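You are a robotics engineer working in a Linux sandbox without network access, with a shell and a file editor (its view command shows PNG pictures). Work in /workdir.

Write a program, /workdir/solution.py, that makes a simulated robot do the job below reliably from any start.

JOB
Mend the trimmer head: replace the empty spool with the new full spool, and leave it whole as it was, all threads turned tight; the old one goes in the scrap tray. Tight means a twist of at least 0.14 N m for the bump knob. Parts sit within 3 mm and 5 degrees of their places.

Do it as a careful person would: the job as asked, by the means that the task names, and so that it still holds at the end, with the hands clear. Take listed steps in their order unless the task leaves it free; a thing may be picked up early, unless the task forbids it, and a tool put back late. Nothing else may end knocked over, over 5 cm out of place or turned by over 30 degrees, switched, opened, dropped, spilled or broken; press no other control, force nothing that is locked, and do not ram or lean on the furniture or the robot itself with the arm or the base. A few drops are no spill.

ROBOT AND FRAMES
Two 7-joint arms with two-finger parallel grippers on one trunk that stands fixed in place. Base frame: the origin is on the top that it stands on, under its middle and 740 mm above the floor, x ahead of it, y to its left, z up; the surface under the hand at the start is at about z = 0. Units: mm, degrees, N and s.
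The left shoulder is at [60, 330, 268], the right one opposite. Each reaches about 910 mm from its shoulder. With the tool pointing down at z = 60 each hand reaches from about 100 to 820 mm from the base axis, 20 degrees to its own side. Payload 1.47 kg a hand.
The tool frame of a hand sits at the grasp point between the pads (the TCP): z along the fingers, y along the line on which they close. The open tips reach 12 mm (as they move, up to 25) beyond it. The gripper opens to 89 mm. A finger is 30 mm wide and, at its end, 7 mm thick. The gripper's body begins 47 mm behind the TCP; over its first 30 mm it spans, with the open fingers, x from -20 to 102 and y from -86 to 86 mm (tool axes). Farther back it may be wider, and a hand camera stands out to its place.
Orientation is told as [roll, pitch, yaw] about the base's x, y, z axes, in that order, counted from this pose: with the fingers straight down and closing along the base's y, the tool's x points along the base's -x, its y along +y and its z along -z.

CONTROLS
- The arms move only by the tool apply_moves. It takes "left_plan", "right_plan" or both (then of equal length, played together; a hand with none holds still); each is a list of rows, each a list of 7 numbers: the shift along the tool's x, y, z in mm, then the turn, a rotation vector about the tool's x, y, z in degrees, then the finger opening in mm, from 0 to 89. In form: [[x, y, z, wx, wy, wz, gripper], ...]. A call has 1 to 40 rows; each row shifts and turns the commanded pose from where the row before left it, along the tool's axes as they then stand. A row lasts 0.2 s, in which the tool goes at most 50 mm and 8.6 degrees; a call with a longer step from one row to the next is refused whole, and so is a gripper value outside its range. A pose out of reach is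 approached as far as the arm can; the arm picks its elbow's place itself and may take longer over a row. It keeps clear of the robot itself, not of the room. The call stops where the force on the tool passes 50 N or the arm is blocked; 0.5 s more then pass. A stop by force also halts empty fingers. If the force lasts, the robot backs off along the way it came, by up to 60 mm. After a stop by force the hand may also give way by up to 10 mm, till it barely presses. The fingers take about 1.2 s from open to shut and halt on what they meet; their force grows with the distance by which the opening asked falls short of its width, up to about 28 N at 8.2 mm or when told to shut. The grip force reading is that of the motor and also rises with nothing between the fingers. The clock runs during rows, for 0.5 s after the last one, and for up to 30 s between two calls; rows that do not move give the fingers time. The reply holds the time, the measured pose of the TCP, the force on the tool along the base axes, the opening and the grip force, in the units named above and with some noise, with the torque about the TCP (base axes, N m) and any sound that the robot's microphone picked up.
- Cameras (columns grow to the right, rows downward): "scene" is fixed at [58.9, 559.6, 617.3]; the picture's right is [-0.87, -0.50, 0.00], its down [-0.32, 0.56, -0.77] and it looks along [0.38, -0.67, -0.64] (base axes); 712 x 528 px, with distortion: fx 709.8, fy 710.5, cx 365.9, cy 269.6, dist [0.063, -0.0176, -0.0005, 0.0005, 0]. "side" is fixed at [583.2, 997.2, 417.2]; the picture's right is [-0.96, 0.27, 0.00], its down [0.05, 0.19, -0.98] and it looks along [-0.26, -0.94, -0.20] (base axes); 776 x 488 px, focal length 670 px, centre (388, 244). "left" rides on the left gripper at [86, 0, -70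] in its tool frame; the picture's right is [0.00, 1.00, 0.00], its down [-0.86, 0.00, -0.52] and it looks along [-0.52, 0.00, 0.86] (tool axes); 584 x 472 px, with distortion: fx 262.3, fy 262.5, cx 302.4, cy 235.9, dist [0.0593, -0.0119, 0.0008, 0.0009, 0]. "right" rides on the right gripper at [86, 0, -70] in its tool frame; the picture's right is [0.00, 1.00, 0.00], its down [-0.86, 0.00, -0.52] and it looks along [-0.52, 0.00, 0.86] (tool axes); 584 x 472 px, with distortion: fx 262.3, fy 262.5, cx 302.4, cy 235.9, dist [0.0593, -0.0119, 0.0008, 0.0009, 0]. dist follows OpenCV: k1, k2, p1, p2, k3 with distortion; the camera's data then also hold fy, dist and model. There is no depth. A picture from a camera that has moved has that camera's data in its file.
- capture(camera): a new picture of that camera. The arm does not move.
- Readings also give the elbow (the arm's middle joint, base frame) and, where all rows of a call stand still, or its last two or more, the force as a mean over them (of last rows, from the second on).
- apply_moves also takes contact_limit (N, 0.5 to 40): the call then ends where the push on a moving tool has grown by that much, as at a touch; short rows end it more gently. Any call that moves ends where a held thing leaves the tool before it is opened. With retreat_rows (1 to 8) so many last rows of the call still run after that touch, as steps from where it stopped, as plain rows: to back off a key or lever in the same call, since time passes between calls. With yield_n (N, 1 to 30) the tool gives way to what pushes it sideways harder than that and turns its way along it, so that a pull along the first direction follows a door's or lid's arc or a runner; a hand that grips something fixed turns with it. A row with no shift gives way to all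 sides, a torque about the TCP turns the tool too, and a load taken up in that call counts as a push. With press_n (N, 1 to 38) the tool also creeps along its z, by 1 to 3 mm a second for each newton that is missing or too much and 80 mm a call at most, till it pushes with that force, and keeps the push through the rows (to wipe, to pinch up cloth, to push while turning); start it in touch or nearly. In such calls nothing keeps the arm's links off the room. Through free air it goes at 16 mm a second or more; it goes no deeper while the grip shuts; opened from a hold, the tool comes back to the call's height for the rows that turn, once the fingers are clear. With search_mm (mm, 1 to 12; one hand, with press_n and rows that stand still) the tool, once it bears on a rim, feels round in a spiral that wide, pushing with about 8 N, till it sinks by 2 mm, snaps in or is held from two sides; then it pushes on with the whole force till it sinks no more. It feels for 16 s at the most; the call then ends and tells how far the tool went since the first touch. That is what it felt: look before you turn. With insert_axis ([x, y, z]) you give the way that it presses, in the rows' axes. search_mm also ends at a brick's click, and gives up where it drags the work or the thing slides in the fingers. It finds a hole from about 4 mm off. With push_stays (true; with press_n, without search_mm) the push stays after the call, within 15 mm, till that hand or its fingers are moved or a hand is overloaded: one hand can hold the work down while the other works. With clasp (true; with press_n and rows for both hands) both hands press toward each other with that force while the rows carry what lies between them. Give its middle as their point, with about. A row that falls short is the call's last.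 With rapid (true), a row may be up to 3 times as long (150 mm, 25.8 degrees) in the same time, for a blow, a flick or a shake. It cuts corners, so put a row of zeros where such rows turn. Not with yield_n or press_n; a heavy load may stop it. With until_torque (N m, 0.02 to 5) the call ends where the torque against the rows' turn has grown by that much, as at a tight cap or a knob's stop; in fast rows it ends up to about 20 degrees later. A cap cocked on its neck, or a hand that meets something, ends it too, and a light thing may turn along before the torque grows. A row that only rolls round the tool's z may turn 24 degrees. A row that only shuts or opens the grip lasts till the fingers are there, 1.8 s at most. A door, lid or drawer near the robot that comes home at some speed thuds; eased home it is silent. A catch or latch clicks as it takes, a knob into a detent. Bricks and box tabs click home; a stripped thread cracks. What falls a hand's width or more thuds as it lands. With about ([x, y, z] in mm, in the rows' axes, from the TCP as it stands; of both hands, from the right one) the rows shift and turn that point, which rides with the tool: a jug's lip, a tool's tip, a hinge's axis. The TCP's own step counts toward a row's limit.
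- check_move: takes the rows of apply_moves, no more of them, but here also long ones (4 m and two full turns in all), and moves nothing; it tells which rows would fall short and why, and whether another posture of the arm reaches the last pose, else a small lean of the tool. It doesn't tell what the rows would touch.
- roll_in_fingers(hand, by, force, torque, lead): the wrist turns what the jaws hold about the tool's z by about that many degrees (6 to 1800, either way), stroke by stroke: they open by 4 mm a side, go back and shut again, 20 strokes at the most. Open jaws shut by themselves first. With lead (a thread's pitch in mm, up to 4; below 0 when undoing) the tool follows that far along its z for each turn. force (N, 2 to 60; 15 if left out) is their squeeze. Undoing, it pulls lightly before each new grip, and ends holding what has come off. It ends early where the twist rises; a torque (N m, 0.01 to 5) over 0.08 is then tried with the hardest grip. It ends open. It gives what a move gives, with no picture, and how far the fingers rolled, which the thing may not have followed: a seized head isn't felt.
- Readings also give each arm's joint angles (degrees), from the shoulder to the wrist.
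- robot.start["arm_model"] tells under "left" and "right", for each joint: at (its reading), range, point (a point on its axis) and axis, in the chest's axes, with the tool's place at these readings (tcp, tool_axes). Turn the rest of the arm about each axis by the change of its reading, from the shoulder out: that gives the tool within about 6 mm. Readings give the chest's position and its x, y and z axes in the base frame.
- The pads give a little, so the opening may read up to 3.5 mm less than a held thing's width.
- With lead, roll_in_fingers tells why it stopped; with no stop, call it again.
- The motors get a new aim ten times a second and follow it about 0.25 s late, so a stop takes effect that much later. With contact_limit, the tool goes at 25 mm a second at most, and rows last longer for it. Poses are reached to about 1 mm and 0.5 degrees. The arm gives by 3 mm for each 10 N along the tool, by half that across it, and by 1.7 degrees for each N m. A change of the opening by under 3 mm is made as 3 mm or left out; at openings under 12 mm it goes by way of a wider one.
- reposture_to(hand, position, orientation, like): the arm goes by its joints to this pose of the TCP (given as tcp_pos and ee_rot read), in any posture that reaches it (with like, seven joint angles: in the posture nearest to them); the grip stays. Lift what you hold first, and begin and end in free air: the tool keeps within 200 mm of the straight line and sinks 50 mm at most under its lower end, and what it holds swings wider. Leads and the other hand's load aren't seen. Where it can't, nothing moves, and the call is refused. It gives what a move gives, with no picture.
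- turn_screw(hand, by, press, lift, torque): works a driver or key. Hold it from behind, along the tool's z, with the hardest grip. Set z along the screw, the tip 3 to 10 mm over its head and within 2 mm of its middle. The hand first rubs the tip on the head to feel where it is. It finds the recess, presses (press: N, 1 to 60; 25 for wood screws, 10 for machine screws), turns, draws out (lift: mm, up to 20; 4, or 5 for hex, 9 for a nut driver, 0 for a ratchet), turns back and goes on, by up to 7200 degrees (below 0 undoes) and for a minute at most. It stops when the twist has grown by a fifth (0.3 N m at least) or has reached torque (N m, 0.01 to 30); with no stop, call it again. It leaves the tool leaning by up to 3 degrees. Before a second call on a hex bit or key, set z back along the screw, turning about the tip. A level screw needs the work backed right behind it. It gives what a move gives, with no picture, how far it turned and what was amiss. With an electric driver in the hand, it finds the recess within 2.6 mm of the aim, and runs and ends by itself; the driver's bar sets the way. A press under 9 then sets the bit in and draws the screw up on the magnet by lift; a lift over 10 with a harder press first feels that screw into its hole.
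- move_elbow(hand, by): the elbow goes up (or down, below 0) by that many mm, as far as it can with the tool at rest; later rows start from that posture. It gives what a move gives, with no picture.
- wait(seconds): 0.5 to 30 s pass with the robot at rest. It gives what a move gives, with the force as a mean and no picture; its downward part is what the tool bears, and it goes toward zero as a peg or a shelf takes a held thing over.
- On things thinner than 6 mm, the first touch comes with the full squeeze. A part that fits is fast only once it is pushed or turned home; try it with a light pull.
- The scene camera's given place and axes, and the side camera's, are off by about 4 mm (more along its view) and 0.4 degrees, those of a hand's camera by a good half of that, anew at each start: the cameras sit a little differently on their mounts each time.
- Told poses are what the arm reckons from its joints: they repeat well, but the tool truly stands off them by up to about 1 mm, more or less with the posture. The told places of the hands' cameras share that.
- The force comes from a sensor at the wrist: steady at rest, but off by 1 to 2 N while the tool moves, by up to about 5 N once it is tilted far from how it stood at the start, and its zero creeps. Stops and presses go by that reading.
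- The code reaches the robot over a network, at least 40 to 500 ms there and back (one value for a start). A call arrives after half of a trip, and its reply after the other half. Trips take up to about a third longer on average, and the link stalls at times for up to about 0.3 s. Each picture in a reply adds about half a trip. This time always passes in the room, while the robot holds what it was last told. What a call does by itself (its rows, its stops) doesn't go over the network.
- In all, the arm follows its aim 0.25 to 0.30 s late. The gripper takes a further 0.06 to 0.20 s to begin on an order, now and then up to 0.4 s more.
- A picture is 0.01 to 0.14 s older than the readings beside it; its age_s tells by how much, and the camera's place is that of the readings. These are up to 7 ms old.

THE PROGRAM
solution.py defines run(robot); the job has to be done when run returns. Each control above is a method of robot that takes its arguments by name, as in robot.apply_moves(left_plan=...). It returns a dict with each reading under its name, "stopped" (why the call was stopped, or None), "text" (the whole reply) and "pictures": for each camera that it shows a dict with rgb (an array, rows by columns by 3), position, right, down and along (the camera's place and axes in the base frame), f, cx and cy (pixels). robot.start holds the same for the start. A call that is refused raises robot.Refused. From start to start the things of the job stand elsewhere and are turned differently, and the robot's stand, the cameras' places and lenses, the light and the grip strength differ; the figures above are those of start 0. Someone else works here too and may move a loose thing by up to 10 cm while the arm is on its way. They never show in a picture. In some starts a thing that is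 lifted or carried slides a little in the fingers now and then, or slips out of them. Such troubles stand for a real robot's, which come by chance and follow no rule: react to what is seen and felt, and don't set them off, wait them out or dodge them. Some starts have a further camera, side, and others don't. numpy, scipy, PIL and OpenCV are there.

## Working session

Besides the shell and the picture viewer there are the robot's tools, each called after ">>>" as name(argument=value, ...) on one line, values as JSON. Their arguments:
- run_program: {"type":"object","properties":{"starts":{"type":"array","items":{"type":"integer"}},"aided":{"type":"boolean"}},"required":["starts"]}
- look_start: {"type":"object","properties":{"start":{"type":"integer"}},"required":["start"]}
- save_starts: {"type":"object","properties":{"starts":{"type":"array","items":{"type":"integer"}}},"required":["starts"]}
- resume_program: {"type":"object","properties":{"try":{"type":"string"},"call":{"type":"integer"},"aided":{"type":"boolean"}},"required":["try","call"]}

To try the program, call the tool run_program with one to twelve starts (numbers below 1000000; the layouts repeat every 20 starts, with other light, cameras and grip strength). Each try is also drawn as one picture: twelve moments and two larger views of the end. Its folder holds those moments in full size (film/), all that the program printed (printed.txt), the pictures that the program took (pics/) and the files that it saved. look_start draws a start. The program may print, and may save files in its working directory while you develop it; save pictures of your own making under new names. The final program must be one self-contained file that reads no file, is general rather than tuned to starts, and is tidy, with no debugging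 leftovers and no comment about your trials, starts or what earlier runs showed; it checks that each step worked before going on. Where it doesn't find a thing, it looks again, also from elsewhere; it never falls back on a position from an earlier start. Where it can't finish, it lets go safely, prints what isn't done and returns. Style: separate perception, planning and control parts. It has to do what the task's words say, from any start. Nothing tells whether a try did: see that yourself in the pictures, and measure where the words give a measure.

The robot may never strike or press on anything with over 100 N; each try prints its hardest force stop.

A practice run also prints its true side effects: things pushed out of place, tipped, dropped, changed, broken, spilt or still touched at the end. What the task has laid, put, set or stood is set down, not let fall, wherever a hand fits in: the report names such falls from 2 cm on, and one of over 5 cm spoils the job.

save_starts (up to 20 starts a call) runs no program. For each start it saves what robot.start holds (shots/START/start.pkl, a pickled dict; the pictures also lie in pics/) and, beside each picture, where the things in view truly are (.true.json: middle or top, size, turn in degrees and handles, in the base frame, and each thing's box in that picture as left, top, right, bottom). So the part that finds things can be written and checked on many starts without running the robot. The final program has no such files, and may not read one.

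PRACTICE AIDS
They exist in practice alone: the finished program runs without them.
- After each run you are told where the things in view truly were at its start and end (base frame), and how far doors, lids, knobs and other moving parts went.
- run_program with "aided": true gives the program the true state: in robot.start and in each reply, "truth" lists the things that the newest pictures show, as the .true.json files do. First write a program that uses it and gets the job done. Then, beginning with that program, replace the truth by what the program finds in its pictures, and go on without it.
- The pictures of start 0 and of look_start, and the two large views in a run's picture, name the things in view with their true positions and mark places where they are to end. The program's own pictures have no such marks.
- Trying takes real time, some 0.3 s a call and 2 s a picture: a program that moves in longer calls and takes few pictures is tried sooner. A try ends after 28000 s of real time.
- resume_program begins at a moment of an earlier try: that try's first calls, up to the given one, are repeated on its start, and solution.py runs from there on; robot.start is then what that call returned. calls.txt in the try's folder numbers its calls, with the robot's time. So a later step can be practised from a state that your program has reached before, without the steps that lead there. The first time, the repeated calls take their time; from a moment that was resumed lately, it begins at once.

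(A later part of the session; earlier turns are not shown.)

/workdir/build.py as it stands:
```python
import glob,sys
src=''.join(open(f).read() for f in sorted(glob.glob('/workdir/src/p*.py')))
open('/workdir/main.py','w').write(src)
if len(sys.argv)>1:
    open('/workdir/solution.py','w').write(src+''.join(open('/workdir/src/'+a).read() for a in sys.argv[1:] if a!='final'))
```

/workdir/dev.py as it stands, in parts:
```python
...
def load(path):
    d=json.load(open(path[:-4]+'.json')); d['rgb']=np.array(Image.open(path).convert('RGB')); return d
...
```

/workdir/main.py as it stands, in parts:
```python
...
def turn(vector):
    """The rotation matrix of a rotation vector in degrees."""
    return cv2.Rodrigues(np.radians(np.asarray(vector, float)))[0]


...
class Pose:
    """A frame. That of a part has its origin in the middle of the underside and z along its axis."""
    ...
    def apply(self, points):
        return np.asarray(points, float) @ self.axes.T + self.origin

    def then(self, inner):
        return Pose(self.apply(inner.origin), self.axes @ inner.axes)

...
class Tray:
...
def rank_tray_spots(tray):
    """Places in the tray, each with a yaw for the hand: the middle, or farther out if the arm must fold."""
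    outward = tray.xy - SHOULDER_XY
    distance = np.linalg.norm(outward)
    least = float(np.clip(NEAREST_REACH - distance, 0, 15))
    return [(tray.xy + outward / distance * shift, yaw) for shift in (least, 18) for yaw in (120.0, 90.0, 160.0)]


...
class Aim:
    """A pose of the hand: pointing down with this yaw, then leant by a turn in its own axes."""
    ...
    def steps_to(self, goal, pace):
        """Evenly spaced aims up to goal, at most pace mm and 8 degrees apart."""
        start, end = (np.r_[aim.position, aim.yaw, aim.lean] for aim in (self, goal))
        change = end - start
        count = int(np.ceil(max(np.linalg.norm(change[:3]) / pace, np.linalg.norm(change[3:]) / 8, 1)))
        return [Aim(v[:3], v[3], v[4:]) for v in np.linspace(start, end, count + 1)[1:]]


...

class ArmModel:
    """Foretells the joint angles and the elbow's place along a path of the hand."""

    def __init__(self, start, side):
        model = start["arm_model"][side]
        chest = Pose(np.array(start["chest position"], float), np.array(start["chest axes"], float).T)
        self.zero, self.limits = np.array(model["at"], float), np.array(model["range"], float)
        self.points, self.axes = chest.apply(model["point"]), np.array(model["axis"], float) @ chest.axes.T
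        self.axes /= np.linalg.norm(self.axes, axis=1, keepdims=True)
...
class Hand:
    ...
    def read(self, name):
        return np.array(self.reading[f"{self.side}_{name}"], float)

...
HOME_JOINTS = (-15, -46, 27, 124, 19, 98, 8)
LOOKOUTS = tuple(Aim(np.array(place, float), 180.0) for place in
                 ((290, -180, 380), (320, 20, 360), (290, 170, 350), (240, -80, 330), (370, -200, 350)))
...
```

```bash
cd /workdir && cat src/p4_job.py && cat src/debug.py && cat src/probe.py
```

```text
# ======================================================================================
# Control: the job
# ======================================================================================

LEFT_PARKING = Aim(np.array([330.0, 520.0, 400.0]), 70.0)
HOME_JOINTS = (-15, -46, 27, 124, 19, 98, 8)
LOOKOUTS = tuple(Aim(np.array(place, float), 180.0) for place in
                 ((290, -180, 380), (320, 20, 360), (290, 170, 350), (240, -80, 330), (370, -200, 350)))
TRAVEL = 180.0              # height of the grasp point at which a held part clears the head
STROKE = (70.0, 250.0)      # the yaws between which the hand turns the knob
KNOB_GRIP = 123.5           # the fingers hold the knob here and stay above the cover's collar
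TIGHT = 0.27
CERTAIN = 0.5               # score from which a fit counts as the part


class Job:
    def __init__(self, robot):
        self.robot = robot
        self.hand, self.left = Hand(robot, "right"), Hand(robot, "left")
        self.bench = Bench()
        self.tint, self.mount = None, np.zeros(6)
        self.hold = None            # pose of the carried part in the hand
        self.knob_height = None     # how high the tight knob looks
        self.thread_turns = None

    # ---- looking ----

    def look(self):
        picture = self.robot.capture(camera="right")["pictures"]["right"]
        if self.tint is None:
            self.tint = table_tint(picture["rgb"])
        view = View(picture, self.hand.pose, self.hand.opening, self.tint, self.mount)
        self.bench.see(view)
        return view

    def over_head(self, z, yaw):
        return Aim(np.array([*self.bench.head, z]), yaw)

    def travel(self, aim):
        """Go up, across, and no lower than the travel height."""
        high = aim.at_height(max(aim.position[2], TRAVEL))
        legs = [self.hand.aim.at_height(TRAVEL)] if self.hand.height < TRAVEL - 5 else []
        self.hand.move(*legs, high, pace=30 if self.hand.carrying else 45)

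    def survey(self):
        """Find the head, the tray and the full spool, from as many lookouts as it takes."""
        self.left.move(LEFT_PARKING)
        self.hand.reposture(LOOKOUTS[0], HOME_JOINTS)
        bench, sightings = self.bench, []
        for number, lookout in enumerate(LOOKOUTS):
            if number:
                self.hand.move(lookout)
            view = self.look()
            fits = [fit for fit in find_upright(view, COVER_DISC, COVER.seat) if fit.fill > 0.55]
            for fit in fits:
                if bench.head is None and any(np.linalg.norm(fit.pose.xy - xy) < 10 for xy in sightings):
                    bench.head = fit.pose.xy
            sightings += [fit.pose.xy for fit in fits]
            bench.tray = find_tray(view) or bench.tray
            spool = self.spot(view, FULL_SPOOL)
            if spool:
                bench.places[FULL_SPOOL] = spool
            if bench.head is not None and bench.tray and FULL_SPOOL in bench.places:
                self.hand.elbow_limit = bench.right_edge + ELBOW_BULK
                return
        raise GiveUp("the head, the tray and the full spool were not all found")

    def measure_head(self):
        """Find the head's axis and correct the camera's mount, by looking from three sides."""
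        views = []
        for z, yaw in ((200, 235), (165, 160), (165, STROKE[0])):
            self.hand.move(self.over_head(z, yaw))
            views.append(self.look())
        fit, self.mount = calibrate(views, self.bench.head)
        if fit.outline < 0.6:
            raise GiveUp("the head could not be measured")
        self.bench.head = fit.pose.xy
        self.knob_height = self.seen_height(views[-1], KNOB)

    def seen_height(self, view, part):
        """The height at which the view shows the part on the head's axis, or None."""
        fit = fit_pose([view], part, Pose.upright(self.bench.head, part.seat), (0.3, 0.3, 10, 0, 0, 0))
        return fit.pose.origin[2] if fit.fill > 0.6 and fit.outline > 0.3 else None

    def spot(self, view, part):
        """The pose of the part if the view shows it standing free, else None."""
        fits = [fit for fit in find_upright(view, part, 0) if fit.score > CERTAIN and fit.seen > 0.7]
        return fits[0].pose if fits else None

    def find(self, part):
        """Look for the part over its last place, and then from the lookouts."""
        last = self.bench.places[part]
        for lookout in (Aim(np.array([*last.xy, TRAVEL]), EASY_YAW), *LOOKOUTS):
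            if not self.hand.can_reach(self.hand.aim.at_height(max(self.hand.height, TRAVEL)), lookout):
                continue
            self.travel(lookout)
            pose = self.spot(self.look(), part)
            if pose:
                self.bench.places[part] = pose
                return pose
        raise GiveUp(f"the {part.name} was not found")

    def check_hold(self):
        """See how the carried part sits in the fingers."""
        part, view = self.hand.carrying, self.look()
        hand = self.hand.pose
        fit = fit_pose([view], part, hand.then(self.hold), (5, 1, 5, 1, 4, 0), hand.axes)
        note("hold", part.name, hand.inverse().then(fit.pose), fit)
        return view

    # ---- taking and putting ----

    def grasp(self, part, underside):
        """Shut the fingers on the part. Returns whether they hold it."""
        self.hand.set_opening(SHUT)
        if abs(self.hand.opening - part.width) > 3.5:
            self.hand.set_opening(open_for(part))
            return False
        self.hand.carrying = part
        self.hold = Pose(np.array([0, 0, self.hand.height - underside]), np.diag([-1.0, 1.0, -1.0]))
        self.bench.places.pop(part, None)
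        return True

    def pick(self, part):
        """Take the part from the table, wherever it stands by now."""
        hand = self.hand
        hand.set_opening(open_for(part))
        for _ in range(5):
            pose = self.find(part)
            grip = pose.apply((0, 0, part.grip))
            aims = (Aim(grip, float(yaw)) for yaw in rank_yaws(self.bench, part, grip, hand.asked))
            aim = next((aim for aim in aims if hand.can_reach(aim.at_height(TRAVEL), aim)), None)
            if aim is None:
                raise GiveUp(f"the {part.name} is out of reach")
            self.travel(aim)
            hover = pose.origin[2] + part.height + 35
            if hand.feel(aim.at_height(hover)):
                continue
            fit = fit_pose([self.look()], part, pose, (8, 8, 0, 0, 0, 0))
            if fit.score < CERTAIN:
                continue
            aim = Aim(fit.pose.apply((0, 0, part.grip)), aim.yaw)
            hand.settle(aim.at_height(hover))
            if not hand.feel(aim) and self.grasp(part, pose.origin[2]):
                hand.rise(hand.height + 15, pace=8)
                self.check_hold()
                return
        raise GiveUp(f"the {part.name} could not be picked up")

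    def lift_off(self, part, yaw):
        """Take the cover or the spool off the head."""
        hand, aim = self.hand, self.over_head(part.seat + part.grip, yaw)
        hand.set_opening(open_for(part))
        for _ in range(3):
            self.travel(aim)
            hand.move(aim.at_height(STUD_TOP + 35))
            hand.settle(aim.at_height(STUD_TOP + 35))
            if not hand.feel(aim) and self.grasp(part, part.seat):
                if hand.feel(aim.at_height(aim.position[2] + 12), pace=2, limit=20):
                    raise GiveUp(f"the {part.name} doesn't come off")
                hand.move(aim.at_height(TRAVEL), pace=12)
                self.check_hold()
                return
        raise GiveUp(f"the {part.name} could not be gripped in the head")

    def lower(self, xy, floor, yaw):
        """Lower the carried part until it bears on something. Returns how far above floor that is."""
        hand, aim = self.hand, aim_to_stand(self.hold, xy, floor, yaw)
        rest = aim.position[2]
        if not hand.feel(aim.at_height(rest + 7)):
            hand.feel(aim.at_height(rest - 8), pace=1.5, limit=3.5)
        return hand.height - rest

    def let_go(self):
        """Open the fingers and rise clear of the part."""
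        self.hand.set_opening(open_for(self.hand.carrying))
        self.hand.rise(TRAVEL)

    def spot_is_bare(self, view, xy):
        part = self.hand.carrying
        shown = view.unhidden * (1 - cv2.dilate(view.silhouette(part, view.hand.then(self.hold)), np.ones((15, 15))))
        needed = (self.bench.distance_to(xy) < part.radius + 5) & (view.from_above(shown, 0) > 0.9)
        return np.sum(needed & (view.from_above(view.masks["table"], 0) < 0.5)) < 8 + 0.1 * needed.sum()

    def set_aside(self, next_part=None):
        """Stand the carried part on a bare spot of the table."""
        hand, part = self.hand, self.hand.carrying
        for _ in range(4):
            spots = ((xy, aim_to_stand(self.hold, xy, 0, yaw)) for xy, yaw in rank_spots(self.bench, part, next_part))
            xy, aim = next(((xy, aim) for xy, aim in spots if hand.can_reach(aim.at_height(TRAVEL), aim)), (None, None))
            if aim is None:
                break
            self.travel(aim)
            if self.spot_is_bare(self.check_hold(), xy) and self.lower(xy, 0, aim.yaw) < 5:
                self.let_go()
                self.bench.places[part] = Pose.upright(xy, 0)
                self.find(part)
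                return
            self.bench.block(xy, part.radius)
        raise GiveUp(f"there is no place to put the {part.name}")

    def put_in_tray(self):
        hand, bench = self.hand, self.bench
        for _ in range(4):
            spots = ((xy, aim_to_stand(self.hold, xy, TRAY_FLOOR, yaw)) for xy, yaw in rank_tray_spots(bench.tray))
            xy, aim = next(((xy, aim) for xy, aim in spots if hand.can_reach(aim.at_height(TRAVEL), aim)), (None, None))
            if aim is None:
                break
            self.travel(aim)
            self.check_hold()
            if self.lower(xy, TRAY_FLOOR, aim.yaw) < 5:
                self.let_go()
                bench.places[EMPTY_SPOOL] = Pose.upright(xy, TRAY_FLOOR)
                self.look()
                return
        raise GiveUp("the empty spool could not be put in the tray")

    def put_on_head(self, rest, yaw):
        """Slide the carried part down the head's axis until its underside is at the height rest."""
        hand, part = self.hand, self.hand.carrying
        for _ in range(3):
            self.travel(aim_to_stand(self.hold, self.bench.head, rest, yaw))
            self.check_hold()
            entry = aim_to_stand(self.hold, self.bench.head, STUD_TOP + 6, yaw)
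            hand.move(entry, pace=20)
            hand.settle(entry)
            above = self.lower(self.bench.head, rest, yaw)
            for _ in range(3):
                if above < 3:
                    return
                before = hand.height
                hand.still(3, press_n=5)
                if hand.height > before - 2:
                    hand.still(3, press_n=7, search_mm=6)
                above += hand.height - before
        raise GiveUp(f"the {part.name} doesn't go on")

    # ---- the cover's snap and the knob's thread ----

    def snap_cover(self, yaw):
        """Press on the cover's disc with both fingertips until it has snapped in."""
        hand, opening = self.hand, 70.0
        seated = COVER.seat + COVER_DISC.height + fingertip_reach(opening)
        hand.set_opening(opening)
        for force in (20, 23, 26):
            hand.settle(self.over_head(seated + 5, yaw))
            hand.feel(self.over_head(seated - 4, yaw), pace=1.5, limit=3)
            note("cover touch", hand.height - seated)
            hand.still(8, press_n=force)
            snapped = hand.heard("snap")
            hand.move(self.over_head(seated + 9, yaw), pace=4)
            hand.feel(self.over_head(seated - 4, yaw), pace=1.5, limit=3)
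            note("cover touch after", hand.height - seated, snapped)
            if snapped:
                hand.rise(TRAVEL)
                return
        raise GiveUp("the cover doesn't snap in")

    def regrip_knob(self, yaw, z):
        """Let go of the knob, turn the hand back to this yaw and grip it again."""
        hand = self.hand
        hand.set_opening(KNOB.width + 13)
        if abs(hand.aim.yaw - yaw) > 8:
            self.hand.tuck_elbow_for(self.over_head(z, yaw))
            hand.roll(hand.aim.yaw - yaw, pace=23)
        hand.move(self.over_head(z, yaw))
        hand.set_opening(SHUT)
        if abs(hand.opening - KNOB.width) > 3.5:
            raise GiveUp("the knob is not between the fingers")

    def knob_holds(self):
        """Pull lightly on the gripped knob. Returns whether the thread keeps it."""
        hand = self.hand
        before = hand.read("force")[2]
        hand.run([[0, 0, -1.5, 0, 0, 0]] * 2 + [np.zeros(6)] * 2)
        note("pull", hand.read("force")[2] - before)
        if hand.read("force")[2] - before < -2.5:
            hand.run([[0, 0, 3, 0, 0, 0]])
            return True
        return False

    def unscrew_knob(self):
        hand, (first, last) = self.hand, STROKE
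        hand.set_opening(KNOB.width + 13)
        self.travel(self.over_head(TRAVEL, first))
        if hand.feel(self.over_head(KNOB_GRIP, first)):
            raise GiveUp("something is in the way of the knob")
        for stroke in range(1, 25):
            self.regrip_knob(first, KNOB_GRIP)
            hand.tuck_elbow_for(self.over_head(KNOB_GRIP, last))
            hand.roll(first - last, pace=12 if stroke == 1 else 20, lead=THREAD_PITCH)
            turns = stroke * (last - first) / 360
            if turns < 4:
                continue
            grip_height = hand.height - THREAD_START
            if not self.knob_holds() and not hand.feel(hand.aim.at_height(KNOB_GRIP + 16), pace=1.5, limit=4):
                self.thread_turns = turns
                hand.carrying = KNOB
                self.hold = Pose(np.array([0, 0, grip_height]), np.diag([-1.0, 1.0, -1.0]))
                hand.move(self.over_head(TRAVEL, last), pace=12)
                self.check_hold()
                return
        raise GiveUp("the knob doesn't come off")

    def twist_home(self, zero):
        """Turn the knob on by a few degrees at a time. Returns whether the twist has reached TIGHT."""
        hand = self.hand
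        for _ in range(10):
            twist = hand.read("ft_torque")[2] - zero
            note("twist", twist, hand.aim.yaw)
            if twist >= TIGHT:
                return True
            if hand.aim.yaw < STROKE[0] - 15:
                break
            hand.roll(float(np.clip((TIGHT + 0.02 - twist) / 0.015, 3, 8)), pace=3)
        return False

    def screw_knob(self):
        """Screw on the knob that the hand holds on the stud."""
        hand, (last, first) = self.hand, STROKE
        hand.carrying = None
        zero, turns, threaded = hand.read("ft_torque")[2], 0.0, False
        for _ in range(24):
            start = hand.aim.yaw
            push = {} if threaded else {"press_n": 4}
            stop = hand.roll(start - last, pace=12, lead=THREAD_PITCH, until_torque=0.1, **push)
            tight = bool(stop) and self.twist_home(zero)
            turns += (start - hand.aim.yaw) / 360
            if tight:
                note("turns", turns, self.thread_turns)
                hand.set_opening(KNOB.width + 13)
                return
            if not threaded and turns > 0.9:
                hand.move(hand.aim.at_height(hand.height + 1))
                threaded = self.knob_holds()
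            self.regrip_knob(first, KNOB_GRIP if threaded else THREAD_START + KNOB.grip - 2)
        raise GiveUp("the knob doesn't get tight")

    # ---- the steps ----

    def remove_knob(self):
        self.unscrew_knob()
        self.set_aside(COVER)

    def remove_cover(self):
        self.lift_off(COVER, EASY_YAW)
        self.set_aside()

    def scrap_spool(self):
        self.lift_off(EMPTY_SPOOL, EASY_YAW)
        self.put_in_tray()

    def fit_spool(self):
        self.pick(FULL_SPOOL)
        self.put_on_head(FULL_SPOOL.seat, EASY_YAW)
        self.let_go()
        note("spool height", self.seen_height(self.look(), FULL_SPOOL))

    def fit_cover(self):
        self.pick(COVER)
        self.put_on_head(COVER.seat + 1.5, EASY_YAW)
        self.snap_cover(EASY_YAW)
        note("cover height", self.seen_height(self.look(), COVER))

    def fit_knob(self):
        self.pick(KNOB)
        self.put_on_head(THREAD_START, STROKE[1])
        self.screw_knob()
        self.hand.rise(165)
        self.hand.move(self.over_head(165, STROKE[0]))
        note("knob height", self.seen_height(self.look(), KNOB), self.knob_height)

    def withdraw(self):
        self.hand.set_opening(WIDE)
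        self.hand.move(self.over_head(330, EASY_YAW))
        self.look()


def run(robot):
    job = Job(robot)
    steps = [("find the things", job.survey),
             ("measure the head", job.measure_head),
             ("take off the knob", job.remove_knob),
             ("take off the cover", job.remove_cover),
             ("put the empty spool in the scrap tray", job.scrap_spool),
             ("put in the full spool", job.fit_spool),
             ("snap on the cover", job.fit_cover),
             ("screw the knob tight", job.fit_knob),
             ("take the hand away", job.withdraw)]
    for number, (name, step) in enumerate(steps):
        note("STEP", name)
        try:
            step()
        except Lost:
            job.hand.set_opening(WIDE)
            job.hand.still(5)
            job.look()
            job.hand.move(job.hand.aim.at_height(300))
            job.look()
            print("lost in", name)
            return
        except (GiveUp, robot.Refused) as trouble:
            print(f"Stopped: {trouble}. Not done: {'; '.join(name for name, _ in steps[number:])}.")
            return
    print("The spool is changed and the knob is tight.")


# ---- development logging ----
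_LOG = open("log.txt", "w")
def _fmt(a):
    if isinstance(a, Pose): return f"{np.round(a.origin, 1)} ax{np.round(np.degrees(np.arcsin(a.axes[:2, 2])), 1)}"
    if isinstance(a, Fit): return f"o{a.outline:.2f} f{a.fill:.2f} s{a.seen:.2f}"
    if isinstance(a, (float, np.floating)): return f"{a:.2f}"
    if isinstance(a, np.ndarray): return str(np.round(a, 2))
    return str(a)
def note(*a):
    print("#", *map(_fmt, a), file=_LOG, flush=True)
class _Spy:
    def __init__(s, robot):
        s.r = robot; s.start = robot.start; s.Refused = robot.Refused; s.n = 0; s.last = robot.start; s.shots = []
    def __getattr__(s, name):
        def call(**k):
            s.n += 1
            r = getattr(s.r, name)(**k)
            opts = {a: b for a, b in k.items() if not a.endswith("_plan") and a not in ("hand", "camera", "like", "orientation")}
            if name == "capture":
                import pickle
                T = {t["name"]: t for t in r.get("truth", []) if "centre" in t}
                pic = r["pictures"][k["camera"]]
                s.shots.append(dict(n=s.n, cam={a: b for a, b in pic.items() if a != "rgb"}, truth=T, pos=s.last["right_tcp_pos"], rot=s.last["right_ee_rot"], w=s.last["right_width"]))
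                pickle.dump(s.shots, open("shots.pkl", "wb"))
                line = f"pic{len(s.shots)} " + " ".join(f"{a.split()[0]}{[int(v) for v in T[a]['centre']]}t{T[a]['tilt']}y{T[a]['yaw']:.0f}" for a in ("bump knob", "spool cover", "empty spool", "full spool", "scrap tray") if a in T)
            elif name == "check_move":
                line = r["text"][:160].replace("\n", " ")
            else:
                s.last = r; h = "left" if "left_plan" in k else "right"
                extra = [l[:230] for l in r["text"].split("\n") if not l.startswith(("left_", "right_", "chest", "clock", "left joints", "right joints"))]
                line = f"t{r['clock']} r{len(k.get(h + '_plan', []))} {r[h + '_tcp_pos']} {r[h + '_ee_rot']} F{r[h + '_force']} Tz{r[h + '_ft_torque'][2]} w{r[h + '_width']} ey{r[h + '_elbow'][1]:.0f} {opts or ''} {extra or ''}"
            print(s.n, name[:5], line, file=_LOG, flush=True)
            return r
        return call
_run = run
def run(robot):
    _run(_Spy(robot))

def run(robot):
    job=Job(robot); h=job.hand
    job.left.move(LEFT_PARKING); h.reposture(LOOKOUTS[0],HOME_JOINTS)
    H=Aim(np.array([258,-50,200.]),160.)
    h.move(H); q0=h.read('joint angles'); print(q0,h.read('elbow'))
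    def go(goal):
        out=[]
        for a in h.aim.steps_to(goal,35)[::-3][::-1]:
            q=h.read('joint angles'); pred=h.model.follow(q,[a0 for a0 in h.aim.steps_to(a,20)])
            j=q.copy()
            for a0 in h.aim.steps_to(a,20):
                for _ in range(2):
                    t,P,A=h.model.forward(j); g=a0.pose
                    j=j+np.degrees(np.linalg.pinv(np.vstack([np.cross(A,t.origin-P).T/1000,A.T]))@np.r_[(g.origin-t.origin)/1000,cv2.Rodrigues(g.axes@t.axes.T)[0].ravel()])
            h.run(h.rows_through([a],35)); e=h.read('elbow')
            out.append(f"{e[1]:.0f}({e[1]-h.model.forward(j)[1][3,1]:+.0f}){'!' if 'out of reach' in h.reading['text'] else ''}")
            if e[1]<-440: raise SystemExit('elbow')
        return ' '.join(out)
    for xy,yaw in (((86,112),175),((86,112),115),((166,28),160),((136,60),205),((152,-100),130),((179,184),130),((120,200),160)):
        a=Aim(np.array([*xy,200.]),float(yaw))
        print(xy,yaw,go(a),'| dn',go(a.at_height(55)),h.read('joint angles').round(),h.read('elbow').round(),'| up',go(a),'| back',go(H))
        h.reposture(H,q0); print('    rep',h.reading['clock'],h.read('elbow')[1],end='')
```

```bash
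cd /workdir && sed -i "s#src/p\*.py#src/p[0-9]*.py#" build.py && ls runs | tail -12 && for d in runs/017_*; do echo $d; tail -n 42 $d/log.txt | cut -c1-230; done | head -70; cat t3.py | head -30
```

```text
015_start23
015_start32
015_start36
016_start25
016_start27
016_start29
016_start33
016_start34
016_start37
017_start20
017_start42
018_start47
runs/017_start20
85 apply t175.3 r8 [308.6, -99.3, 124.9] [-0.1, 0.1, 69.6] F[0.7, 0.4, 0.3] Tz-0.02 w62.5 ey-163  
86 apply t176.5 r1 [308.5, -99.5, 123.6] [-0.1, 0.1, 70.1] F[0.5, 0.3, 0.3] Tz0.0 w62.5 ey-163  
87 apply t178.8 r1 [308.4, -99.7, 123.7] [0.4, 0.1, 70.1] F[0.4, 0.1, 0.3] Tz-0.01 w48.4 ey-163  
88 apply t181.6 r9 [308.5, -100.0, 124.0] [0.0, -0.1, -109.7] F[0.7, 0.1, 0.2] Tz-0.01 w48.4 ey-279  
89 apply t183.3 r4 [308.3, -100.1, 126.9] [0.0, -0.1, -110.0] F[0.5, 0.3, 0.0] Tz0.0 w48.4 ey-279  
# pull -0.20
90 apply t186.1 r9 [308.6, -99.4, 139.5] [0.0, -0.1, -110.0] F[0.3, 0.1, -0.5] Tz0.0 w48.4 ey-280 {'contact_limit': 4} 
91 apply t187.8 r4 [308.2, -100.4, 180.6] [0.0, 0.0, -110.0] F[0.5, 0.2, -0.4] Tz-0.01 w48.4 ey-284  
92 captu pic6 bump[308, -100, 172]t0y85 spool[308, -100, 81]t0y-90 empty[308, -100, 70]t0y-90 full[361, 102, 26]t0y-158 scrap[368, -300, 16]t0y-90
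# hold bump knob [ 0.4  0.6 20.3] ax[-3.3  0.4] o1.00 f0.97 s0.88
93 check every row is in reach
94 apply t192.4 r12 [248.4, 43.2, 180.2] [-0.2, -0.2, 159.9] F[0.4, 0.1, -0.1] Tz0.0 w48.4 ey-207  
95 captu pic7 bump[249, 43, 172]t1y-5 spool[308, -100, 81]t0y-90 empty[308, -100, 70]t0y-90 full[361, 102, 26]t0y-158 scrap[368, -300, 16]t0y-90
# hold bump knob [-1.1 -0.2 20.8] ax[-0.1  0.2] o1.00 f0.91 s0.89
96 apply t200.5 r31 [248.5, 43.9, 28.8] [0.2, 0.0, 160.1] F[0.2, 0.2, 0.4] Tz0.0 w48.4 ey-149 {'contact_limit': 5.0} 
97 apply t202.5 r12 [248.4, 43.8, 23.3] [0.3, -0.1, 160.1] F[0.2, 0.3, 0.2] Tz0.01 w48.4 ey-146 {'contact_limit': 3.5} ["stopped in row 5 (right hand): the force on the tool changed by as much as was asked; the commanded pose now 
98 apply t204.1 r1 [248.4, 43.8, 23.2] [0.3, -0.1, 160.1] F[0.3, 0.2, 0.0] Tz0.0 w67.1 ey-146  
99 apply t206.3 r6 [247.3, 43.0, 180.1] [-0.1, 0.0, 160.1] F[0.4, 0.7, 0.1] Tz0.0 w67.1 ey-211  
100 check every row is in reach
101 apply t207.9 r1 [248.4, 44.0, 179.7] [0.0, -0.1, 160.1] F[0.5, 0.2, 0.1] Tz0.0 w67.1 ey-209  
102 captu pic8 bump[249, 46, 12]t0y-5 spool[308, -100, 81]t0y-90 empty[308, -100, 70]t0y-90 full[361, 102, 26]t0y-158 scrap[368, -300, 16]t0y-90
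# STEP take off the cover
103 apply t210.3 r1 [248.8, 44.8, 179.6] [0.0, -0.1, 160.1] F[0.3, 0.1, 0.1] Tz0.0 w70.4 ey-209  
104 apply t212.1 r4 [307.7, -100.2, 180.7] [-0.2, -0.2, 160.1] F[0.4, 0.1, 0.2] Tz-0.01 w70.4 ey-229  
105 apply t213.2 r1 [308.6, -99.9, 144.5] [0.4, 0.2, 159.7] F[0.1, 0.3, 0.5] Tz0.0 w70.4 ey-226  
106 apply t216.0 r9 [309.0, -99.6, 101.3] [-0.1, 0.1, 160.2] F[0.4, 0.1, 0.1] Tz0.0 w70.4 ey-220 {'contact_limit': 5.0} 
107 apply t218.3 r1 [308.9, -99.8, 101.6] [0.0, 0.1, 160.2] F[-0.1, -2.8, 1.0] Tz0.04 w53.6 ey-220  
108 apply t220.4 r6 [308.4, -99.3, 112.9] [0.0, 0.2, 159.7] F[0.7, -0.1, -0.3] Tz0.0 w53.6 ey-222 {'contact_limit': 20} ['heard: pop']
109 apply t222.7 r6 [308.0, -99.7, 180.5] [-0.1, -0.2, 160.2] F[0.5, 0.2, -0.3] Tz0.0 w53.6 ey-228  
110 captu pic9 bump[249, 46, 12]t0y-5 spool[307, -99, 160]t0y-90 empty[308, -100, 70]t0y-90 full[361, 102, 26]t0y-158 scrap[368, -300, 16]t0y-90
# hold spool cover [-0.6 -0.4 33.9] ax[-0.1  0.3] o0.91 f1.00 s0.81
111 check every row is in reach
112 apply t226.0 r6 [152.7, -100.1, 179.3] [-0.2, 0.1, 129.9] F[0.6, 0.2, 0.3] Tz0.0 w53.6 ey-310  
113 captu pic10 bump[249, 46, 12]t0y-5 spool[152, -99, 159]t0y-120 empty[308, -100, 70]t0y-90 full[361, 102, 26]t0y-158 scrap[368, -300, 16]t0y-90
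# hold spool cover [-1.9 -0.3 33.8] ax[ 0.  -0.1] o0.97 f1.00 s0.80
114 apply t233.9 r28 [152.3, -99.8, 39.6] [0.0, 0.1, 130.0] F[0.2, 0.1, -0.2] Tz0.0 w53.6 ey-342 {'contact_limit': 5.0} 
115 apply t236.2 r10 [152.6, -100.1, 33.2] [-0.1, 0.1, 130.0] F[0.4, 0.0, 0.3] Tz0.01 w53.6 ey-336 {'contact_limit': 3.5} ["stopped in row 7 (right hand): the force on the tool changed by as much as was asked; the commanded pose n
116 apply t237.8 r1 [152.6, -100.1, 33.2] [-0.1, 0.0, 130.0] F[0.5, 0.0, 0.3] Tz0.0 w70.7 ey-336  
117 move_ t240.7 r0 [152.1, -100.2, 33.8] [0.2, -0.1, 130.0] F[0.7, 0.1, 0.0] Tz0.0 w70.7 ey-403 {'by': -30} ['right hand out of reach, approached as far as the arm can: row 1']
118 move_ t242.2 r0 [152.1, -100.1, 33.6] [0.2, -0.1, 130.0] F[0.8, -0.1, 0.5] Tz0.0 w70.7 ey-431 {'by': -30} 
119 move_ t243.6 r0 [152.1, -100.1, 33.4] [0.2, -0.1, 130.1] F[0.4, -0.1, 0.3] Tz0.0 w70.7 ey-450 {'by': -30} 
120 move_ t245.0 r0 [152.1, -100.1, 33.5] [0.2, -0.1, 130.0] F[0.5, 0.1, 0.2] Tz0.0 w70.7 ey-462 {'by': -30} 
runs/017_start42
160 apply t289.8 r3 [208.0, -150.4, 129.5] [-0.3, 0.0, 160.3] F[-0.4, -0.4, -0.5] Tz0.0 w42.0 ey-384 {'press_n': 5} 
161 apply t291.2 r3 [208.3, -150.5, 179.1] [0.2, 0.0, 159.8] F[-0.4, -0.4, -0.8] Tz-0.01 w42.0 ey-388  
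162 captu pic19 bump[201, 108, 12]t0y-93 spool[72, 109, 13]t0y-15 empty[286, -346, 30]t0y-129 full[208, -149, 152]t0y129 scrap[268, -350, 16]t0y-90
# hold full spool [ 0.8 -0.8 51.9] ax[0.  0.3] o0.90 f0.77 s0.81
163 apply t292.7 r1 [206.9, -149.8, 167.9] [0.2, 0.0, 159.9] F[-0.3, 0.0, -0.6] Tz0.01 w42.0 ey-388  
164 apply t293.7 r1 [208.6, -149.6, 167.9] [-0.3, 0.2, 159.9] F[-0.6, -0.3, -0.7] Tz-0.01 w42.0 ey-388  
165 apply t294.7 r1 [207.5, -150.7, 167.9] [0.1, 0.0, 160.4] F[-0.3, -0.5, -0.7] Tz0.0 w42.0 ey-388  
166 apply t298.1 r13 [207.1, -150.9, 104.0] [-0.1, 0.1, 159.9] F[-0.5, -0.1, -0.5] Tz0.0 w42.0 ey-377 {'contact_limit': 5.0} 
167 apply t300.4 r11 [207.9, -150.4, 97.0] [-0.1, 0.0, 159.8] F[-0.6, 0.0, 0.4] Tz0.0 w42.0 ey-373 {'contact_limit': 3.5} ["stopped in row 7 (right hand): the force on the tool changed by as much as was asked; the commanded pose n
168 apply t301.8 r1 [207.9, -150.4, 97.0] [-0.1, 0.0, 159.8] F[-0.3, -0.2, 0.4] Tz0.0 w59.1 ey-373  
169 apply t303.2 r3 [207.9, -150.6, 179.8] [-0.2, 0.0, 159.8] F[-0.5, -0.1, -0.2] Tz0.0 w59.1 ey-390  
170 captu pic20 bump[201, 108, 12]t0y-93 spool[72, 109, 13]t0y-15 empty[286, -346, 30]t0y-129 full[208, -150, 70]t0y129 scrap[268, -350, 16]t0y-90
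# spool height 38.41
# STEP snap on the cover
171 apply t305.1 r1 [207.9, -150.4, 179.8] [-0.1, 0.0, 159.8] F[-0.3, -0.3, -0.1] Tz0.0 w70.0 ey-389  
172 check every row is in reach
173 apply t307.8 r7 [71.6, 108.7, 180.7] [0.2, -0.1, 159.8] F[-0.8, -0.5, 0.0] Tz0.0 w70.0 ey-284  
174 captu pic21 bump[201, 108, 12]t0y-93 spool[72, 109, 13]t0y-15 full[208, -150, 70]t0y129
175 check every row is in reach
176 apply t311.4 r10 [73.6, 108.5, 179.4] [-0.1, -0.2, -124.6] F[-0.1, -0.2, 0.1] Tz0.0 w70.0 ey-289  
177 apply t317.0 r24 [73.5, 108.5, 62.1] [0.1, 0.1, -125.2] F[-0.5, -0.1, 0.2] Tz0.01 w70.0 ey-229 {'contact_limit': 5.0} 
178 captu pic22 bump[201, 108, 12]t0y-93 spool[72, 109, 13]t0y-15 full[208, -150, 70]t0y129
179 apply t318.5 r1 [72.8, 109.1, 60.8] [0.0, 0.2, -125.2] F[-0.3, -0.4, 0.2] Tz0.01 w70.0 ey-227  
180 apply t319.5 r1 [72.1, 108.0, 60.6] [0.1, 0.2, -124.7] F[-0.3, -0.2, -0.2] Tz0.0 w70.0 ey-228  
181 apply t321.5 r6 [72.7, 108.8, 34.2] [-0.4, -0.4, -125.3] F[-0.4, 0.0, 0.2] Tz0.0 w70.0 ey-210 {'contact_limit': 5.0} 
182 apply t323.6 r1 [72.6, 108.6, 34.3] [-0.4, -0.3, -125.2] F[-0.4, 0.0, 0.5] Tz0.0 w53.5 ey-211  
from dev import *
import pickle
np.set_printoptions(precision=2,suppress=True,linewidth=220)
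L={i:None for i in range(20)}
def layout(s):
    th={}
    for c in ('scene','left','right','side'):
        try:
            for t in json.load(open(f'shots/{s%20}/pics/000_{c}.true.json'))['things']: th[t['name']]=t
        except FileNotFoundError: pass
    return th
if __name__=='__main__':
  for d in sorted(glob.glob('runs/01[56]_*')):
    s=int(d.split('start')[1]); th=layout(s)
    h=th['bump knob']['centre']; sp=th['full spool']['centre']
    cam=Cam(load(sorted(glob.glob(d+'/pics/*right.png'))[2]))
    im=np.log(cv2.GaussianBlur(cam.rgb.astype(np.float32),(0,0),0.7)+6)
    F=np.stack([im[...,0]-im[...,1],im[...,2]-im[...,1],im[...,1]],-1)
    def samp(P):
        u=np.round(cam.proj(P)).astype(int); ok=(u[:,0]>=0)&(u[:,0]<584)&(u[:,1]>=0)&(u[:,1]<472); u=u[ok]; return F[u[:,1],u[:,0]]
    g=np.array([[x,y,0] for x in range(120,400,6) for y in range(-150,200,6)],float)
    tab=np.median(samp(g),0)
    S={'cover':ring(h,42,77),'knob':ring(h,12,117),'hub':ring(sp,15,51),'tray':ring([h[0]+60,h[1]-200],40,4),'plate':ring([h[0]+58,h[1]],3,8),'wall':ring([250,h[1]-520],30,0),'ped':ring([60,330],20,60)}
    print(s,'tab',tab,' '.join(f'{k} {np.median(samp(v),0)-tab}' for k,v in S.items() if len(samp(v))))
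```

```bash
cd /workdir && cat > /tmp/new_model.py <<'EOF'
class ArmModel:
    """Foretells the joint angles and the elbow's place along a path of the hand."""

    def __init__(self, start, side):
        model = start["arm_model"][side]
        chest = Pose(np.array(start["chest position"], float), np.array(start["chest axes"], float).T)
        self.zero, self.limits = np.array(model["at"], float), np.array(model["range"], float)
        self.points, self.axes = chest.apply(model["point"]), np.array(model["axis"], float) @ chest.axes.T
        self.axes /= np.linalg.norm(self.axes, axis=1, keepdims=True)
        self.tool = chest.then(Pose(np.array(model["tcp"], float), np.array(model["tool_axes"], float).T))

    def forward(self, joints):
        """The tool's pose, its Jacobian in metres and radians, and the elbow's y."""
        link = Pose(np.zeros(3), np.eye(3))
        points, axes = [], []
        for point, axis, angle in zip(self.points, self.axes, joints - self.zero):
            points.append(link.apply(point))
            axes.append(link.axes @ axis)
            rotation = turn(axis * angle)
            link = link.then(Pose(point - rotation @ point, rotation))
        tool = link.then(self.tool)
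        return tool, np.vstack([np.cross(axes, tool.origin - points).T / 1000, np.transpose(axes)]), points[3][1]

    def reach(self, joints, goal):
        """The joints, changed as little as it takes to bring the tool to a pose nearby."""
        for _ in range(2):
            tool, jacobian, _ = self.forward(joints)
            error = np.r_[(goal.origin - tool.origin) / 1000, cv2.Rodrigues(goal.axes @ tool.axes.T)[0].ravel()]
            joints = joints + np.degrees(np.linalg.pinv(jacobian) @ error)
        return joints

    def follow(self, joints, aims):
        """Along the aims: the least margin to a joint limit, and the elbow's rightmost y."""
        margin, elbow_y = np.inf, np.inf
        for aim in aims:
            joints = self.reach(joints, aim.pose)
            margin = min(margin, (joints - self.limits[:, 0]).min(), (self.limits[:, 1] - joints).min())
            elbow_y = min(elbow_y, self.forward(joints)[2])
        return margin, elbow_y

    def swing_in(self, joints, degrees):
        """The joints for the same pose of the tool, with the elbow swung to the left."""
        tool, jacobian, _ = self.forward(joints)
        idle = np.linalg.svd(jacobian)[2][-1] * degrees
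        return max((self.reach(joints + way * idle, tool) for way in (-1, 1)), key=lambda to: self.forward(to)[2])
EOF
python3 - <<'EOF'
s=open('/workdir/src/p2_planning.py').read()
i=s.index('class ArmModel')
open('/workdir/src/p2_planning.py','w').write(s[:i]+open('/tmp/new_model.py').read()+'\n\n')
EOF
python3 build.py
cat > t11.py <<'EOF'
from main import *
import pickle, t3
np.set_printoptions(precision=0,suppress=True,linewidth=200)
st=pickle.load(open('shots/0/start.pkl','rb'))
M=ArmModel(st,'right'); print(M.limits.T)
def go(j,a,b):
    path=a.steps_to(b,30); m,e=M.follow(j,path)
    for p in path: j=M.reach(j,p.pose)
    return j,m,e
j0=M.reach(M.reach(np.array(HOME_JOINTS,float),LOOKOUTS[0].pose),LOOKOUTS[0].pose)
print(j0,M.forward(j0)[2])
for sw in (0,1,2,4):
  j=j0.copy()
  for _ in range(sw): j=M.swing_in(j,10)
  print('swing',sw,j,M.forward(j)[2].round())
  for hx in (208,258,308):
    for hy in (-50,-100,-150):
        H=lambda z,y:Aim(np.array([hx,hy,z],float),y)
        a,m1,e1=go(j,LOOKOUTS[0],H(180,160))
        b,m2,e2=go(a,H(180,160),H(123,250)); b,m3,e3=go(b,H(123,250),H(123,55))
        xy,yaw=rank_tray_spots(Tray(np.array([hx+60,hy-200.]),0))[0]
        T=lambda z:Aim(np.array([*xy,z]),yaw)
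        c,m4,e4=go(a,H(180,160),T(180)); c,m5,e5=go(c,T(180),T(57))
        lim=hy-290
        print('  ',hx,hy,'head m%.0f e%.0f | stroke m%.0f e%.0f | tray m%.0f e%.0f'%(m1,M.forward(a)[2]-lim,min(m2,m3),min(e2,e3)-lim,min(m4,m5),min(e4,e5)-lim))
EOF
python3 t11.py
```

```text
[[-175. -116. -175.   -3. -175.  -95. -175.]
 [ 175.  118.  175.  181.  175.  178.  175.]]
[-15. -46.  27. 124.  19.  98.   8.] -261.82127948158325
swing 0 [-15. -46.  27. 124.  19.  98.   8.] -262.0
   208 -50 head m34 e93 | stroke m27 e50 | tray m10 e94
   208 -100 head m27 e128 | stroke m20 e71 | tray m7 e133
   208 -150 head m21 e168 | stroke m12 e91 | tray m6 e178
   258 -50 head m38 e113 | stroke m31 e65 | tray m16 e114
   258 -100 head m31 e151 | stroke m24 e96 | tray m13 e156
   258 -150 head m25 e193 | stroke m17 e126 | tray m12 e203
   308 -50 head m43 e122 | stroke m36 e70 | tray m24 e122
   308 -100 head m36 e163 | stroke m30 e109 | tray m21 e151
   308 -150 head m31 e206 | stroke m24 e147 | tray m21 e179
swing 1 [-22. -49.  30. 124.  23. 100.   4.] -235.0
   208 -50 head m35 e119 | stroke m29 e75 | tray m11 e121
   208 -100 head m28 e155 | stroke m21 e97 | tray m8 e161
   208 -150 head m22 e196 | stroke m13 e117 | tray m7 e207
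   258 -50 head m39 e141 | stroke m32 e93 | tray m17 e144
   258 -100 head m32 e180 | stroke m25 e122 | tray m14 e186
   258 -150 head m26 e223 | stroke m18 e152 | tray m13 e233
   308 -50 head m44 e155 | stroke m37 e98 | tray m26 e157
   308 -100 head m37 e195 | stroke m30 e134 | tray m23 e199
   308 -150 head m31 e238 | stroke m24 e171 | tray m22 e214
swing 2 [-29. -52.  33. 123.  26. 103.  -1.] -208.0
   208 -50 head m36 e143 | stroke m28 e102 | tray m12 e146
   208 -100 head m29 e181 | stroke m22 e125 | tray m9 e188
   208 -150 head m22 e224 | stroke m14 e145 | tray m8 e235
   258 -50 head m40 e168 | stroke m34 e125 | tray m18 e171
   258 -100 head m33 e208 | stroke m26 e153 | tray m16 e215
   258 -150 head m27 e252 | stroke m19 e182 | tray m14 e263
   308 -50 head m45 e186 | stroke m38 e136 | tray m27 e189
   308 -100 head m38 e226 | stroke m31 e167 | tray m25 e232
   308 -150 head m32 e270 | stroke m25 e201 | tray m23 e267
swing 4 [-42. -59.  36. 122.  32. 109. -10.] -154.0
   208 -50 head m26 e186 | stroke m15 e151 | tray m13 e191
   208 -100 head m24 e228 | stroke m11 e178 | tray m11 e236
   208 -150 head m23 e275 | stroke m7 e204 | tray m10 e286
   258 -50 head m34 e213 | stroke m23 e183 | tray m20 e218
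   258 -100 head m33 e257 | stroke m21 e216 | tray m17 e265
   258 -150 head m28 e305 | stroke m19 e248 | tray m17 e316
   308 -50 head m41 e235 | stroke m30 e207 | tray m29 e239
   308 -100 head m40 e280 | stroke m29 e241 | tray m27 e286
   308 -150 head m34 e326 | stroke m27 e275 | tray m26 e335
```

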